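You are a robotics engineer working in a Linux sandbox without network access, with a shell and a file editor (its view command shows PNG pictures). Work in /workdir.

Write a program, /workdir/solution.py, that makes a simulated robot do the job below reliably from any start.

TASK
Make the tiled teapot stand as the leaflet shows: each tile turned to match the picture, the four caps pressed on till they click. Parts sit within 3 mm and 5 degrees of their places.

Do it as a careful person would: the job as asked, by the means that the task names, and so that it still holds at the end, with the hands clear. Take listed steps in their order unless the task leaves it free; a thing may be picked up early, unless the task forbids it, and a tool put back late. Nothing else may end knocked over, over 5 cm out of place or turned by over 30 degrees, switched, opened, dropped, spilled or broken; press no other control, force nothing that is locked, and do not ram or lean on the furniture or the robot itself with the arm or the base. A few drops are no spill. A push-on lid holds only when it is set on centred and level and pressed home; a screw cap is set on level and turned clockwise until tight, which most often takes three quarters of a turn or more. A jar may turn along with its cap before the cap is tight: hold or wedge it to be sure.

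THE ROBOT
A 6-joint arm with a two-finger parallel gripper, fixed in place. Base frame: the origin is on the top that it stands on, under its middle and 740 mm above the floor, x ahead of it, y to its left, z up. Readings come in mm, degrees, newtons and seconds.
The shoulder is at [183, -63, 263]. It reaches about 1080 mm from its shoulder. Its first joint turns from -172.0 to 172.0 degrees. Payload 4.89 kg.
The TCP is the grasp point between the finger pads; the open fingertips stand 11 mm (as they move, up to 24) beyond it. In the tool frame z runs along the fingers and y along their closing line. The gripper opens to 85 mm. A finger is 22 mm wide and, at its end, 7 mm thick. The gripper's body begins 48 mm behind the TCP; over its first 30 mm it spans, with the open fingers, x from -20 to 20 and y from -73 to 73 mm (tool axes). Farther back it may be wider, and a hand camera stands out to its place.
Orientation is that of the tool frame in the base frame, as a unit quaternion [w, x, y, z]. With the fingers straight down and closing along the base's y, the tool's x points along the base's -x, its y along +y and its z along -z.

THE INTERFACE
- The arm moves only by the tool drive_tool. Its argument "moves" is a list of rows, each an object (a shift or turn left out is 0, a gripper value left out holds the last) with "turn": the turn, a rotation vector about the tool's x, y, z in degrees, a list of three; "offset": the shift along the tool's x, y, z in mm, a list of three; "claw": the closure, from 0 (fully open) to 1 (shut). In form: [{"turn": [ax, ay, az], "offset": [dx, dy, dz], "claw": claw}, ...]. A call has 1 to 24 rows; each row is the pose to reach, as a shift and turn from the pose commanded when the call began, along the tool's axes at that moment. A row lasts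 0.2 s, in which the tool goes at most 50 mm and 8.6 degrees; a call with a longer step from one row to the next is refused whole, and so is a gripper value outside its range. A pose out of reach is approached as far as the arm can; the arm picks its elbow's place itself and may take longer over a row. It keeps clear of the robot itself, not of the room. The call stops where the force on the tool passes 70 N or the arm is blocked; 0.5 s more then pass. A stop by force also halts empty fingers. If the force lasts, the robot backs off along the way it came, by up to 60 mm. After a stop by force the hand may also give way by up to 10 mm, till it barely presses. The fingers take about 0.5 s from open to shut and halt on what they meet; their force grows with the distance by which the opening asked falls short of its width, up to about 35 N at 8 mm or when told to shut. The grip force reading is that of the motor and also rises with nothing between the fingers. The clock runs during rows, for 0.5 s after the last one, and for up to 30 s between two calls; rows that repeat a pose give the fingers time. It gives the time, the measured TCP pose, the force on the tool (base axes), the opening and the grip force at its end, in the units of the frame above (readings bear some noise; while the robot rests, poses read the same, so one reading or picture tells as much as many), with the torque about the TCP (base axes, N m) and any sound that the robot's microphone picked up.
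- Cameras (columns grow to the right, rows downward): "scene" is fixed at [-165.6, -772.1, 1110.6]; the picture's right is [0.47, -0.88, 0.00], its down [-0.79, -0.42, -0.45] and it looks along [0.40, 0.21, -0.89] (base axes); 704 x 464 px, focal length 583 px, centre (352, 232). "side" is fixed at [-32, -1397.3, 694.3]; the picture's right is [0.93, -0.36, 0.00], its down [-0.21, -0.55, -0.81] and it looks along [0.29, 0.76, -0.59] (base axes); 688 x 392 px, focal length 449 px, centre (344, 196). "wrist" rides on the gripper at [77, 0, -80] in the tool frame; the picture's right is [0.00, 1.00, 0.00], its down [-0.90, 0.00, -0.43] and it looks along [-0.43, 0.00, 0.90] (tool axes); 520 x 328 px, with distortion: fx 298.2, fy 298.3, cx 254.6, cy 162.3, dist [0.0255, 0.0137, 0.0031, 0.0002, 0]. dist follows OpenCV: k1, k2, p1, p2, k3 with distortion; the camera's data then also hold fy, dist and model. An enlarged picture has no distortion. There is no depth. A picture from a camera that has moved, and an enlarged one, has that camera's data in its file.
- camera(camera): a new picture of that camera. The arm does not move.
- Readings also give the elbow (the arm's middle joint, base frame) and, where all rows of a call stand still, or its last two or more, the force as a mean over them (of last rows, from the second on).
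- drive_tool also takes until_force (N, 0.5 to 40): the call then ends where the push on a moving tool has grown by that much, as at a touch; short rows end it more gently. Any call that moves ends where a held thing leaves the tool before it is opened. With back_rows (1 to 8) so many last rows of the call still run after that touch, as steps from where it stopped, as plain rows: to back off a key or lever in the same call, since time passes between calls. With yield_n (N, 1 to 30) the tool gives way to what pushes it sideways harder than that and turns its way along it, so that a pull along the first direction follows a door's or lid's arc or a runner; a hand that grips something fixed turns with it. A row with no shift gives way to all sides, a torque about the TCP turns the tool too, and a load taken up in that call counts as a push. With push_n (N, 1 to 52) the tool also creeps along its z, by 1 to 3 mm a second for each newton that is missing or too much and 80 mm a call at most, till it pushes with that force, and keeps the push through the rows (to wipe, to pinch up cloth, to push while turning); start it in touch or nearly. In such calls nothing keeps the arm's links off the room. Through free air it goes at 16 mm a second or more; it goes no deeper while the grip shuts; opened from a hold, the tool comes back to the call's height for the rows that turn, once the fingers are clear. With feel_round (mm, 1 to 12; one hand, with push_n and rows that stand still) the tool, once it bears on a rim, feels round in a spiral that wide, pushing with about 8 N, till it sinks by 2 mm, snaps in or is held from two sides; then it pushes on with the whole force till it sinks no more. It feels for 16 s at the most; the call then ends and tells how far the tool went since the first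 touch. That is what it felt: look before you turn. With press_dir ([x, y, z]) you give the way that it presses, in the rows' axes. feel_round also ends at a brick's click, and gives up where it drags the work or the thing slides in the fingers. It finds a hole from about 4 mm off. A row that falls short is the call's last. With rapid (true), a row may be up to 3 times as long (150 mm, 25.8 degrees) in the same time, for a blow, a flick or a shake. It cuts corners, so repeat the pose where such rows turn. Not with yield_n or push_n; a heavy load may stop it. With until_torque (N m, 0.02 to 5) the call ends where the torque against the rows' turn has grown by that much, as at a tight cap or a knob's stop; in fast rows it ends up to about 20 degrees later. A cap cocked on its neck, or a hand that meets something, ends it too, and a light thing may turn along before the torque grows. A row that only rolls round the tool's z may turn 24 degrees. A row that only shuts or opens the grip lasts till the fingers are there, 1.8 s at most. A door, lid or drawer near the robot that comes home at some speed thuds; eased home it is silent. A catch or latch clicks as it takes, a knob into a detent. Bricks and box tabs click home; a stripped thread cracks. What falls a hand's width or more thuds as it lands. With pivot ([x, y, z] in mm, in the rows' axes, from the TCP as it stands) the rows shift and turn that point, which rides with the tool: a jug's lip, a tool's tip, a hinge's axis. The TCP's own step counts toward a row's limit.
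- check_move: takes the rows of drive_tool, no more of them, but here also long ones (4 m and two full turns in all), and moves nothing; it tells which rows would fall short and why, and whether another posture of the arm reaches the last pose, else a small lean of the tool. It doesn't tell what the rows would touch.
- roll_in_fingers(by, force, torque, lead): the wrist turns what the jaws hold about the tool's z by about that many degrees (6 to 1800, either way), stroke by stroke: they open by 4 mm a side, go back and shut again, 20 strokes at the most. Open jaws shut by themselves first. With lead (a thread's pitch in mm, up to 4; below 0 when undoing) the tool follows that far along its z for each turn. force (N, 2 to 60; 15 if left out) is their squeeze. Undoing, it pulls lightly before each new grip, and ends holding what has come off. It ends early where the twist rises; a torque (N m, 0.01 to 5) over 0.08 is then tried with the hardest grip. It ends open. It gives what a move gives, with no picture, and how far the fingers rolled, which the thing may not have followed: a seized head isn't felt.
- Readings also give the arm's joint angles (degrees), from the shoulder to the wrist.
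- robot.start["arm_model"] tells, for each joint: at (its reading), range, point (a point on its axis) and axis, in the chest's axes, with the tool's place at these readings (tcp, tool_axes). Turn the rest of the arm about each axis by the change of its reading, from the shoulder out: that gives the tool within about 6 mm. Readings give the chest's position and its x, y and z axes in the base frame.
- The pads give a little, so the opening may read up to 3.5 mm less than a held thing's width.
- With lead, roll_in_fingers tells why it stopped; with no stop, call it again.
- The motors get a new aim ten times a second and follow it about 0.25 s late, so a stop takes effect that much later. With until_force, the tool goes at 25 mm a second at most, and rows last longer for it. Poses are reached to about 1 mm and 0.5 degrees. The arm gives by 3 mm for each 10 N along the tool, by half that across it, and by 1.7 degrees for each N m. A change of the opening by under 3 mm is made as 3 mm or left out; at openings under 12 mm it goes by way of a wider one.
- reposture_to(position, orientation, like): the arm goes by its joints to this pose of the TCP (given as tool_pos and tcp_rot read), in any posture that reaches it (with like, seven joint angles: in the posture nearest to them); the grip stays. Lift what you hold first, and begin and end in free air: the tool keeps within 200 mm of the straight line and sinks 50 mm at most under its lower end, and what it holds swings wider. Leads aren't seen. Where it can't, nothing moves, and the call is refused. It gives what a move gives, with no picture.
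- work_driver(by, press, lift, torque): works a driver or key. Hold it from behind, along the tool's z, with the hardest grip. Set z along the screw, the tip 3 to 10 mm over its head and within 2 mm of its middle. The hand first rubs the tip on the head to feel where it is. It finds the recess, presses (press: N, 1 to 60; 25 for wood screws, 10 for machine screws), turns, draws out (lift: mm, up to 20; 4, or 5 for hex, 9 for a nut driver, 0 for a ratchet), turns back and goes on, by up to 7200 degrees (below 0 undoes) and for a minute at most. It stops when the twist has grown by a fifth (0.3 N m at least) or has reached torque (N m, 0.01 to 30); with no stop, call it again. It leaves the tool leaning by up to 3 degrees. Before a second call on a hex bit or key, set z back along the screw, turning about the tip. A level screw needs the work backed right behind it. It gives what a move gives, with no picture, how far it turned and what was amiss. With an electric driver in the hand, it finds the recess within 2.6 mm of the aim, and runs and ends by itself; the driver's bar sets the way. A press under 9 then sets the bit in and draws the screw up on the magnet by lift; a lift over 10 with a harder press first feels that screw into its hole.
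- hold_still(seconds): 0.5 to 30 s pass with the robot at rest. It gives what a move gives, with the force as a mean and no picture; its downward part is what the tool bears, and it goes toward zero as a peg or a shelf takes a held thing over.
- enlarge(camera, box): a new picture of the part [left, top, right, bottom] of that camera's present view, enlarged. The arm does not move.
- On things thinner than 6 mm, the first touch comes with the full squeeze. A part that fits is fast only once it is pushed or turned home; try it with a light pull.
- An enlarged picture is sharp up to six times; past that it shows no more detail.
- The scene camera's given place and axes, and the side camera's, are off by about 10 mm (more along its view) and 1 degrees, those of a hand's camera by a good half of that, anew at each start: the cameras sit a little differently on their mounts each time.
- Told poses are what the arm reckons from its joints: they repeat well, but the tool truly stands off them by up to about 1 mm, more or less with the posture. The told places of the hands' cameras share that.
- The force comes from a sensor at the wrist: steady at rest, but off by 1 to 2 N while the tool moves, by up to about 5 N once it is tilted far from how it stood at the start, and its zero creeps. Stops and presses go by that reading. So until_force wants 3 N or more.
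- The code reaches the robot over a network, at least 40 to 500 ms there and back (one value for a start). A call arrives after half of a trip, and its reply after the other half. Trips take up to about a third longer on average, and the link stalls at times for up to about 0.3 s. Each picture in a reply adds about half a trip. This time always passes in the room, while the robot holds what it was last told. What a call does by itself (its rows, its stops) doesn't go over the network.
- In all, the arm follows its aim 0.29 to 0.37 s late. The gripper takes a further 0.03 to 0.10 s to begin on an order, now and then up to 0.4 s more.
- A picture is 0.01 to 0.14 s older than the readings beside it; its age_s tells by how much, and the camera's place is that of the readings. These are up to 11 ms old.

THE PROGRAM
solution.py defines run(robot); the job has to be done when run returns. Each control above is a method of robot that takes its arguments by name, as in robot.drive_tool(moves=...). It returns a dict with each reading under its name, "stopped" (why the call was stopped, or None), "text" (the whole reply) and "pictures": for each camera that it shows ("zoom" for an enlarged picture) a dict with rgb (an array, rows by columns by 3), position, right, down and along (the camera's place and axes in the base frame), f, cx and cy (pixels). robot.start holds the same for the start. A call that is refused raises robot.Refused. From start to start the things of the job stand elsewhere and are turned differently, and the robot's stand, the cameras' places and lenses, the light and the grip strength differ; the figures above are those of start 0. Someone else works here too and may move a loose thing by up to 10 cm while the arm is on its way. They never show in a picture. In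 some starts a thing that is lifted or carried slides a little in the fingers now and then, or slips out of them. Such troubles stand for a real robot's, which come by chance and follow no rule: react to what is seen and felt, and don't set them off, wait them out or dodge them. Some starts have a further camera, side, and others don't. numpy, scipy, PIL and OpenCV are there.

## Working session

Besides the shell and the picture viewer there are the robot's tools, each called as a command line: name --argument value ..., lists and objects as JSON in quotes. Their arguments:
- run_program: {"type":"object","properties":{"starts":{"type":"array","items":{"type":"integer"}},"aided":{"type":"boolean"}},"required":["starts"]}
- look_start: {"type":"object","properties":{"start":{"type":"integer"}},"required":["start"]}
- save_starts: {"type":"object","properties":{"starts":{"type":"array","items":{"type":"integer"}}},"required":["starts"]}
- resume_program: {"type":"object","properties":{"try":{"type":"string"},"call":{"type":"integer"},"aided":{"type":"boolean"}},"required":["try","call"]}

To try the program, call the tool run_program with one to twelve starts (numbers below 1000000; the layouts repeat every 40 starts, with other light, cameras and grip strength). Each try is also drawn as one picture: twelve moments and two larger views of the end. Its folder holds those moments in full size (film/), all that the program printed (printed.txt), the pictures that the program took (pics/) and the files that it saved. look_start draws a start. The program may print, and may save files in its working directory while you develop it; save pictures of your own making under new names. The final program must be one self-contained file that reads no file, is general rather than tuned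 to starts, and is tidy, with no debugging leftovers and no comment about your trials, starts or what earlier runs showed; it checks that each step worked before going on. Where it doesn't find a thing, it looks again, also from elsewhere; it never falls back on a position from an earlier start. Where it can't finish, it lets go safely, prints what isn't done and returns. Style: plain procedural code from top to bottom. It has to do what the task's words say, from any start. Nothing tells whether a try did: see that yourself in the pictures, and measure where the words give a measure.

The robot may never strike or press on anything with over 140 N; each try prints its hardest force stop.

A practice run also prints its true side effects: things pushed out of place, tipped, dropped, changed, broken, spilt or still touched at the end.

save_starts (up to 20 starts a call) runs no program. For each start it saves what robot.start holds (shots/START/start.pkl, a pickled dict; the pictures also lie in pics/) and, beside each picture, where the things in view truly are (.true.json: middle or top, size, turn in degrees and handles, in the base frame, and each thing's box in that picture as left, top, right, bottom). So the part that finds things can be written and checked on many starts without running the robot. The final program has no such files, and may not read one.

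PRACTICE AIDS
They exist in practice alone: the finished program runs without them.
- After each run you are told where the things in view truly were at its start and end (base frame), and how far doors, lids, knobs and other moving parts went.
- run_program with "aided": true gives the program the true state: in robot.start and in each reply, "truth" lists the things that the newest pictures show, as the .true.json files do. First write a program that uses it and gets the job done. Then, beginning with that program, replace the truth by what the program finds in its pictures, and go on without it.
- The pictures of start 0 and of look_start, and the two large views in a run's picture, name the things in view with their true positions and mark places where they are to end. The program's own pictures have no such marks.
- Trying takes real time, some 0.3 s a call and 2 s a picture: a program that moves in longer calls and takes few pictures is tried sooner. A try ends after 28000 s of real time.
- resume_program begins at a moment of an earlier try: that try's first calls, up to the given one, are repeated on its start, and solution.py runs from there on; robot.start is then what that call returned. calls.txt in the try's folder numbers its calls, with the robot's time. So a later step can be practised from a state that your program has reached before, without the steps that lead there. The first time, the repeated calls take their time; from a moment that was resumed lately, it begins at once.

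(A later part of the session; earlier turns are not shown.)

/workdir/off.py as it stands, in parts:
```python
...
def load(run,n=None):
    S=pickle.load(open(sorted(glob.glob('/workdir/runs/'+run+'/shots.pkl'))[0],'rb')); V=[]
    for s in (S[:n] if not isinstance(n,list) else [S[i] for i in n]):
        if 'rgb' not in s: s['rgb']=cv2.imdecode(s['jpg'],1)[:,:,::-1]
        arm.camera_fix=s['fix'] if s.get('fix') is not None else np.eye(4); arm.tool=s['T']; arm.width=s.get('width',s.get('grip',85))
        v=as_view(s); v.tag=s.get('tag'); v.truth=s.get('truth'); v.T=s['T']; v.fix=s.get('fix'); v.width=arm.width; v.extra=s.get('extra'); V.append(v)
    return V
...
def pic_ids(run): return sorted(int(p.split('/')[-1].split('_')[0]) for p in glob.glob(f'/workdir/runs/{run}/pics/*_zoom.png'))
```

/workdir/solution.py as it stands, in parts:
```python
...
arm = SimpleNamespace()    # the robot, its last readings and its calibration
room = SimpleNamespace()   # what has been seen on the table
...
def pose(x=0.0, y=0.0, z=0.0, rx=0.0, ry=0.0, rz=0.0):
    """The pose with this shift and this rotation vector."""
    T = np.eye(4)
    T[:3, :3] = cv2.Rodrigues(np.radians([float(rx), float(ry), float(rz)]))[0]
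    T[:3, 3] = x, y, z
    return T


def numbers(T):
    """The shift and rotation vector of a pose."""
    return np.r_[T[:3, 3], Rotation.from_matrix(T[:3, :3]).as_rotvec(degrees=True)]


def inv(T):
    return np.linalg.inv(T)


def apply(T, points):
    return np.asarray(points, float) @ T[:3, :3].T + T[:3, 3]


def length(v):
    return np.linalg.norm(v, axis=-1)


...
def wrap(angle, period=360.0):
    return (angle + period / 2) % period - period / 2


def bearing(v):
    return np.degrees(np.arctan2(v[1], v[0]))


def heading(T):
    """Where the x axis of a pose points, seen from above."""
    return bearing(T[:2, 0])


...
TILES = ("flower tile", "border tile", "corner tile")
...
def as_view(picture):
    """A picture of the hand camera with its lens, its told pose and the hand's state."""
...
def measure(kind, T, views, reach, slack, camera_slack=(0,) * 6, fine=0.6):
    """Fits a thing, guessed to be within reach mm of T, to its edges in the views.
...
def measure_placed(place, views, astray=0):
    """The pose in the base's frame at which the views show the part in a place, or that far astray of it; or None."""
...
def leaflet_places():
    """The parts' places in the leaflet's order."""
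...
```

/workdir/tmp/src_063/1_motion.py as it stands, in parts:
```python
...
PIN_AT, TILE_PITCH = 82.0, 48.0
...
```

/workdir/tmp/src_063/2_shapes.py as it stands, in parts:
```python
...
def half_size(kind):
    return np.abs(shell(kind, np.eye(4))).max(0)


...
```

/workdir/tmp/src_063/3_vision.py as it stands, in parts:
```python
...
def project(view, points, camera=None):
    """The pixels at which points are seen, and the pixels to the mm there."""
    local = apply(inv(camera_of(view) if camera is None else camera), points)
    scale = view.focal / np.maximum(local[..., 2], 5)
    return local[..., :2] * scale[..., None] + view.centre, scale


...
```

View /workdir/tmp/a.png

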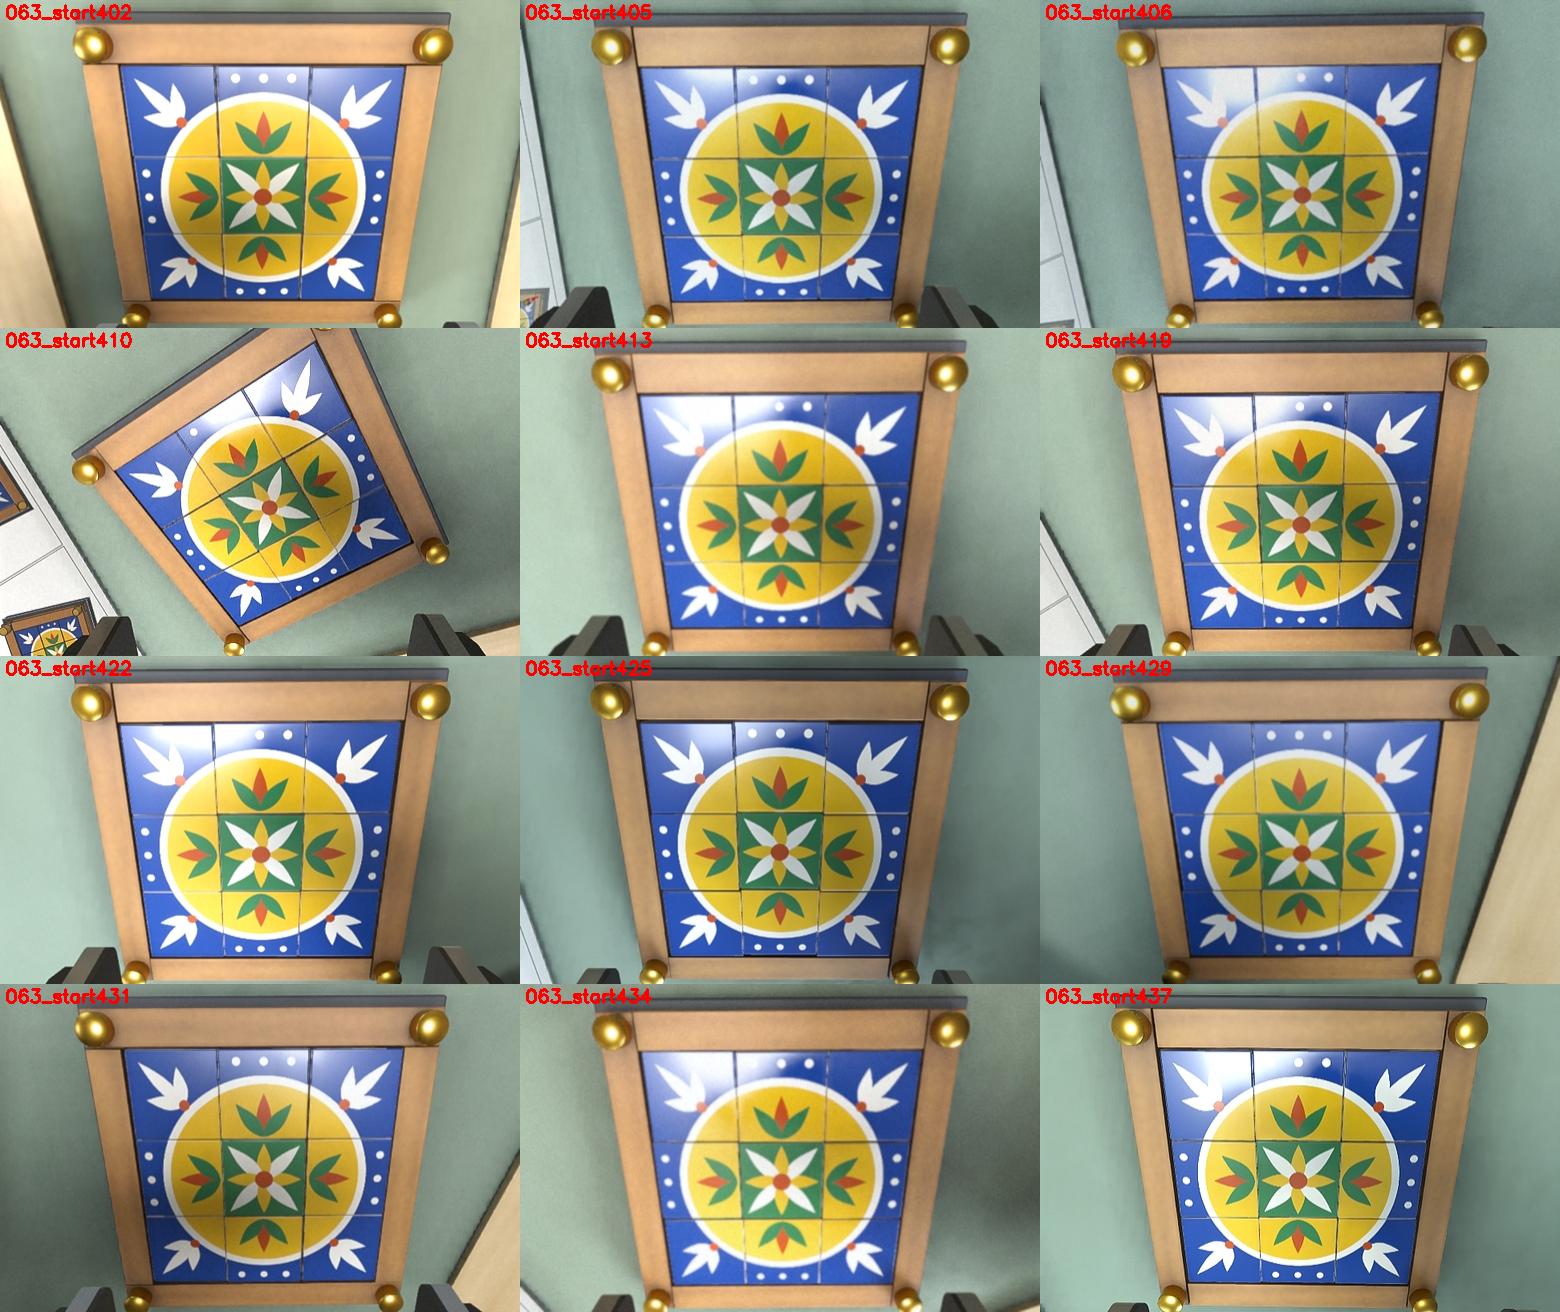

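```bash
cd /workdir && cat > tmp/check063.py <<'EOF'
import sys; sys.path.insert(0,'/workdir')
from off import *
import json
truth={405:((412,89,-38),[(412,89,52),(374,119,-128),(403,157,-128),(382,51,-38),(420,21,52),(441,127,142),(344,80,-38),(449,59,52),(479,97,142)],[(347,139),(476,38),(462,154),(361,24),(527,103),(426,-26)]),
406:((291,-572,-90),[(292,-573,90),(340,-573,90),(244,-524,-90),(291,-621,0),(339,-621,90),(244,-572,-90),(340,-525,180),(292,-525,180),(243,-621,0)],[(292,-490),(291,-654),(374,-573),(210,-571),(210,-490),(374,-491)]),
410:((341,-518,-79),[(341,-519,11),(293,-527,-79),(303,-575,11),(332,-471,-169),(379,-461,-169),(388,-509,101),(397,-557,101),(350,-566,11),(284,-480,-79)],[(356,-599),(324,-437),(421,-502),(260,-533),(276,-614),(244,-453)]),
431:((305,-514,-76),[(305,-515,-76),(258,-527,-76),(340,-456,-166),(294,-468,-166),(247,-480,-76),(318,-562,14),(364,-550,104),(352,-503,104),(271,-574,14)],[(285,-435),(326,-594),(385,-494),(226,-535),(246,-614),(205,-455)]),
434:((390,35,-72),[(390,35,-162),(344,20,-71),(328,66,-72),(374,81,-162),(420,96,-162),(405,-11,18),(450,4,108),(436,50,108),(359,-26,18)],[(364,113),(416,-43),(468,61),(312,9),(286,87),(493,-17)])}
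for s,(b,tiles,rest) in truth.items():
    B=inv(pose(b[0],b[1],0,rz=b[2]))
    p=apply(B,[(x,y,0) for x,y,_ in tiles])[:,:2]; q=apply(B,[(x,y,0) for x,y in rest])[:,:2]
    print(s,'truth: tiles',length(p-48*np.round(p/48)).max().round(1),'mm',max(abs(wrap(t[2]-b[2],90)) for t in tiles),'deg; rails, caps',length(q-82*np.round(q/82)).max().round(1),'mm')
for d in sorted(glob.glob('runs/063_start*')):
    run=d.split('/')[1]; f=f'{d}/pics/{pic_ids(run)[-1]:03d}_zoom'
    s=json.load(open(f+'.json')); im=cv2.imread(f+'.png')
    R=np.array([s['right'],s['down'],s['along']]); eye=np.array(s['position'])
    def on(px,z):
        ray=np.c_[(px[:,0]-s['cx'])/s['f'],(px[:,1]-s['cy'])/s['f'],np.ones(len(px))]@R
        return (eye+ray*((z-eye[2])/ray[:,2])[:,None])[:,:2]
    c=im.astype(float)+1; b,g,r=c[...,0],c[...,1],c[...,2]
    n,lab,st,cen=cv2.connectedComponentsWithStats(((r/g>1.75)&(r>120)).astype(np.uint8))
    P=on(cen[1:][st[1:,4]>25],28)
    mid=P[np.argmin(length(P-P.mean(0)))]
    far=P[np.argmax(length(P-mid)*(length(P-mid)<75))]
    arm.tool=pose(z=2000); arm.width=85; s['rgb']=im[:,:,::-1]
    arm.tool=pose(*eye,*Rotation.from_matrix(R.T).as_rotvec(degrees=True))@inv(pose(77,0,-80,*Rotation.from_matrix(np.transpose([[0,1,0],[-.903,0,-.43],[-.43,0,.903]])).as_rotvec(degrees=True)))
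    v=as_view(s)
    best=None
    for yaw in (bearing(far-mid),bearing(far-mid)+45):
        T,q=measure('flower tile',pose(*mid,21,rz=yaw),[v],4,(5,5,0.2,1,1,4))
        if best is None or q>best[1]: best=T,q
    room.base=pose(*best[0][:2,3],0,rz=heading(best[0])); room.places=list(leaflet_places())
    offs=[]
    for pl in room.places:
        if pl.kind in TILES:
            seen=measure_placed(pl,[v]); o=numbers(inv(pl.pose)@seen) if seen is not None else np.full(6,np.nan)
            offs.append((length(o[:2]),abs(o[5])))
    print(run,'picture: tiles off the grid through the middle tile by',np.max(offs,0).round(1))
EOF
python tmp/check063.py 2>&1 | tail -20; cmp solution.py runs/063_start437/solution.py && echo "solution.py is the tested build"; grep -c "left the tool" runs/063_start*/printed.txt
```

```text
[   0|  0] placed flower tile [-0.21 -0.   -0.08] [ 0.03 -1.23  0.  ] q 0.95
[   0|  0] placed border tile [-0.09 -1.15 -0.1 ] [-1.5   0.74 -0.33] q 0.84
[   0|  0] placed border tile [-0.59  1.3  -0.09] [1.47 0.54 0.78] q 0.83
[   0|  0] placed border tile [-1.79 -0.11 -0.1 ] [ 0.07 -1.23  0.06] q 0.7
[   0|  0] placed border tile [ 0.96 -0.44 -0.1 ] [-0.07  2.65 -0.  ] q 0.96
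[   0|  0] placed corner tile [-1.08 -1.35 -0.05] [-0.33 -0.53 -0.17] q 0.96
[   0|  0] placed corner tile [ 0.45 -1.7  -0.03] [-0.75  0.27  0.07] q 1.0
[   0|  0] placed corner tile [ 0.37  0.91 -0.04] [-0.38  0.75  0.03] q 1.0
[   0|  0] placed corner tile [-1.35  1.05 -0.05] [ 0.39  0.31 -0.09] q 1.0
063_start434 picture: tiles off the grid through the middle tile by [1.8 0.8]
[   0|  0] placed flower tile [-0.   -0.21  0.06] [-0.8  -0.18 -0.01] q 0.92
[   0|  0] placed border tile [-0.43  1.07  0.11] [0.01 1.46 0.11] q 0.95
[   0|  0] placed border tile [ 0.29 -1.64  0.08] [ 0.5  -2.01  0.05] q 0.99
[   0|  0] placed border tile [ 1.62 -0.69  0.1 ] [-1.3  -0.96  0.01] q 0.87
[   0|  0] placed border tile [-1.12 -0.77  0.09] [ 1.06 -0.3   0.27] q 0.97
[   0|  0] placed corner tile [0.97 0.89 0.05] [-0.28 -0.41  0.25] q 1.0
[   0|  0] placed corner tile [-1.24  0.45  0.03] [-0.1   0.13  0.11] q 0.92
[   0|  0] placed corner tile [-0.71 -1.69  0.02] [0.48 0.13 0.02] q 1.0
[   0|  0] placed corner tile [ 1.95 -1.88  0.04] [ 0.7  -0.93  0.06] q 1.0
063_start437 picture: tiles off the grid through the middle tile by [2.7 0.3]
solution.py is the tested build
runs/063_start402/printed.txt:1
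runs/063_start405/printed.txt:0
runs/063_start406/printed.txt:0
runs/063_start410/printed.txt:2
runs/063_start413/printed.txt:0
runs/063_start419/printed.txt:3
runs/063_start422/printed.txt:0
runs/063_start425/printed.txt:1
runs/063_start429/printed.txt:0
runs/063_start431/printed.txt:0
runs/063_start434/printed.txt:4
runs/063_start437/printed.txt:0
```

```bash
cd /workdir && python - <<'EOF'
s=open('tmp/check063.py').read()
i=s.index("    offs=[]")
s=s[:i]+'''    M,N,A=[],[],[]
    for pl in room.places:
        if pl.kind in TILES:
            seen=measure_placed(pl,[v]); M.append(seen[:2,3]); N.append(pl.pose[:2,3]); A.append(numbers(inv(pl.pose)@seen)[5])
    M,N=np.array(M),np.array(N)
    # the frame's inner edges, by the step to wood colour, on the rails' top plane
    wood=(np.log(r)-np.log(b)).astype(np.float32); red=r.astype(np.float32); edges=[]
    for turn in (0,90,180,270):
        u=np.arange(66,82,0.1); ws=np.r_[-60:-28:2,30:62:2]; at=[]
        for w in ws:
            px=project(v,apply(room.base@pose(rz=turn),np.c_[u,np.full_like(u,w),np.full_like(u,28)]))[0].astype(np.float32)
            pr=cv2.remap(red-0.8*b.astype(np.float32),px[None,:,0],px[None,:,1],cv2.INTER_LINEAR)[0]
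            top=np.median(pr[-30:]); k=len(pr)-1
            while k>0 and pr[k]>0.35*top: k-=1
            at.append(u[k])
        at=np.array(at); lo,hi=np.median(at[ws<0]),np.median(at[ws>0]); edges.append(((lo+hi)/2,-np.degrees((hi-lo)/90)))
    e=np.array(edges); centre=np.array([e[0,0]-e[2,0],e[1,0]-e[3,0]])/2; half=np.array([e[0,0]+e[2,0],e[1,0]+e[3,0]])/2
    rot=e[:,1].mean(); inner=PIN_AT-half_size("rail")[1]
    Q=apply(pose(rz=-rot),np.c_[(M-centre)*inner/half,np.zeros(9)])[:,:2]
    print(run,'RES tiles off by at most',length(Q-N).max().round(1),'mm',np.abs(np.array(A)-rot).max().round(1),'deg; scale',(half/inner).round(3))
'''
open('tmp/check063b.py','w').write(s)
EOF
python tmp/check063b.py 2>&1 | grep -E "RES|truth|Error|line"
```

```text
405 truth: tiles 1.0 mm 0.0 deg; rails, caps 0.8 mm
406 truth: tiles 1.4 mm 0.0 deg; rails, caps 1.4 mm
410 truth: tiles 1.1 mm 0.0 deg; rails, caps 1.4 mm
431 truth: tiles 2.1 mm 0.0 deg; rails, caps 1.3 mm
434 truth: tiles 1.5 mm 1.0 deg; rails, caps 0.9 mm
063_start402 RES tiles off by at most 1.2 mm 0.3 deg; scale [0.98 0.98]
063_start405 RES tiles off by at most 1.3 mm 0.3 deg; scale [0.96 0.97]
063_start406 RES tiles off by at most 1.1 mm 0.2 deg; scale [1.   1.01]
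063_start410 RES tiles off by at most 1.2 mm 0.2 deg; scale [0.99 0.99]
  File "/workdir/tmp/check063b.py", line 36, in <module>
TypeError: 'NoneType' object is not subscriptable
```

```bash
cd /workdir && python tmp/check063b.py 2>&1 | awk '/start410/{f=1} f' | head -14 | cut -c1-140; python tmp/check063.py 2>&1 | grep picture
```

```text
063_start410 RES tiles off by at most 1.2 mm 0.2 deg; scale [0.99 0.99]
[   0|  0] placed flower tile [ 0.   -0.21 -0.08] [ 1.35 -0.08  0.01] q 0.96
[   0|  0] placed border tile [ 0.31 -2.44 -0.08] [ 0.01 -0.96 -0.17] q 0.6
[   0|  0] placed border tile [ 0.31 -2.44 -0.08] [ 0.04 -0.98 -0.17] q 0.6
[   0|  0] placed border tile [-12.26  -4.33  -0.02] [-0.02 -0.1  15.97] q 0.45
Traceback (most recent call last):
  File "/workdir/tmp/check063b.py", line 36, in <module>
    seen=measure_placed(pl,[v]); M.append(seen[:2,3]); N.append(pl.pose[:2,3]); A.append(numbers(inv(pl.pose)@seen)[5])
                                          ~~~~^^^^^^
TypeError: 'NoneType' object is not subscriptable
063_start402 picture: tiles off the grid through the middle tile by [1.6 0.3]
063_start405 picture: tiles off the grid through the middle tile by [2.3 0.3]
063_start406 picture: tiles off the grid through the middle tile by [1.7 0.1]
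063_start410 picture: tiles off the grid through the middle tile by [1.1 0.3]
063_start413 picture: tiles off the grid through the middle tile by [nan nan]
063_start419 picture: tiles off the grid through the middle tile by [nan nan]
063_start422 picture: tiles off the grid through the middle tile by [2.3 0.6]
063_start425 picture: tiles off the grid through the middle tile by [2.4 1. ]
063_start429 picture: tiles off the grid through the middle tile by [1.5 0.3]
063_start431 picture: tiles off the grid through the middle tile by [1.9 0.6]
063_start434 picture: tiles off the grid through the middle tile by [1.8 0.8]
063_start437 picture: tiles off the grid through the middle tile by [2.7 0.3]
```

```bash
cd /workdir && python - <<'EOF'
s=open('tmp/check063b.py').read()
s=s.replace("seen=measure_placed(pl,[v]); M.append","T,q=measure(pl.kind,room.base@pl.pose,[v],4,(5,5,0.2,1,1,4)); seen=inv(room.base)@T; q<0.65 and print(run,'RES weak fit',pl.kind,'at pixel',project(v,T[None,:3,3])[0].round(),'q',round(q,2)); M.append")
open('tmp/check063b.py','w').write(s)
import cv2,numpy as np
cv2.imwrite('tmp/b.png',np.hstack([cv2.resize(cv2.imread(f)[:,60:460],None,fx=2,fy=2,interpolation=cv2.INTER_CUBIC) for f in ('runs/063_start413/pics/920_zoom.png','runs/063_start419/pics/1013_zoom.png')]))
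EOF
python tmp/check063b.py 2>&1 | grep -E "RES|Error|line"
```

```text
063_start402 RES tiles off by at most 1.2 mm 0.3 deg; scale [0.98 0.98]
063_start405 RES tiles off by at most 1.3 mm 0.3 deg; scale [0.96 0.97]
063_start406 RES tiles off by at most 1.1 mm 0.2 deg; scale [1.   1.01]
063_start410 RES tiles off by at most 1.2 mm 0.2 deg; scale [0.99 0.99]
063_start413 RES weak fit border tile at pixel [[259. 111.]] q 0.6
063_start413 RES tiles off by at most 1.4 mm 0.5 deg; scale [0.95 0.95]
063_start419 RES weak fit border tile at pixel [[259. 111.]] q 0.58
063_start419 RES tiles off by at most 1.2 mm 0.4 deg; scale [0.96 0.96]
063_start422 RES weak fit border tile at pixel [[259. 111.]] q 0.6
063_start422 RES tiles off by at most 0.9 mm 0.4 deg; scale [0.96 0.96]
063_start425 RES tiles off by at most 1.1 mm 0.6 deg; scale [0.98 0.98]
063_start429 RES tiles off by at most 1.2 mm 0.3 deg; scale [1. 1.]
063_start431 RES tiles off by at most 1.3 mm 0.6 deg; scale [0.97 0.97]
063_start434 RES tiles off by at most 1.3 mm 0.7 deg; scale [0.96 0.96]
063_start437 RES tiles off by at most 0.9 mm 0.2 deg; scale [1.03 1.02]
```

View /workdir/tmp/b.png

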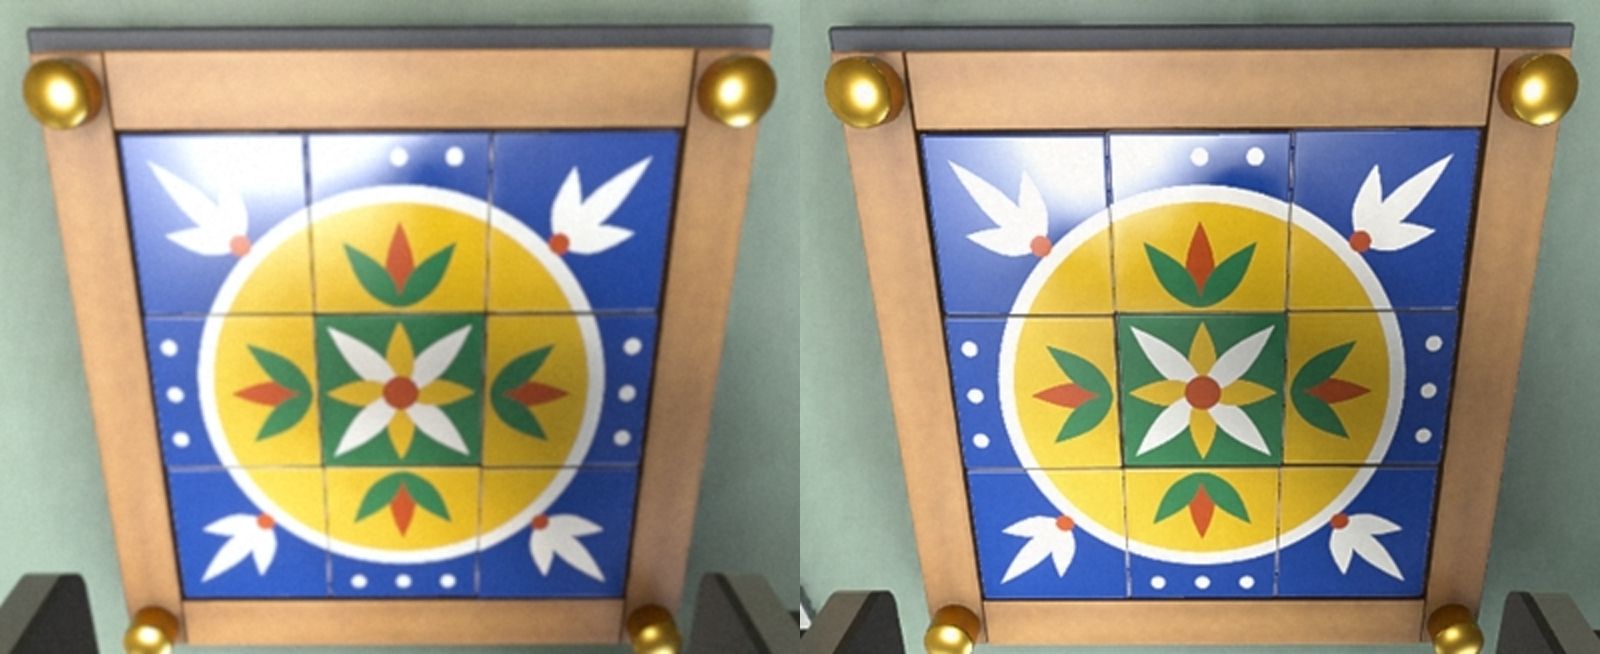

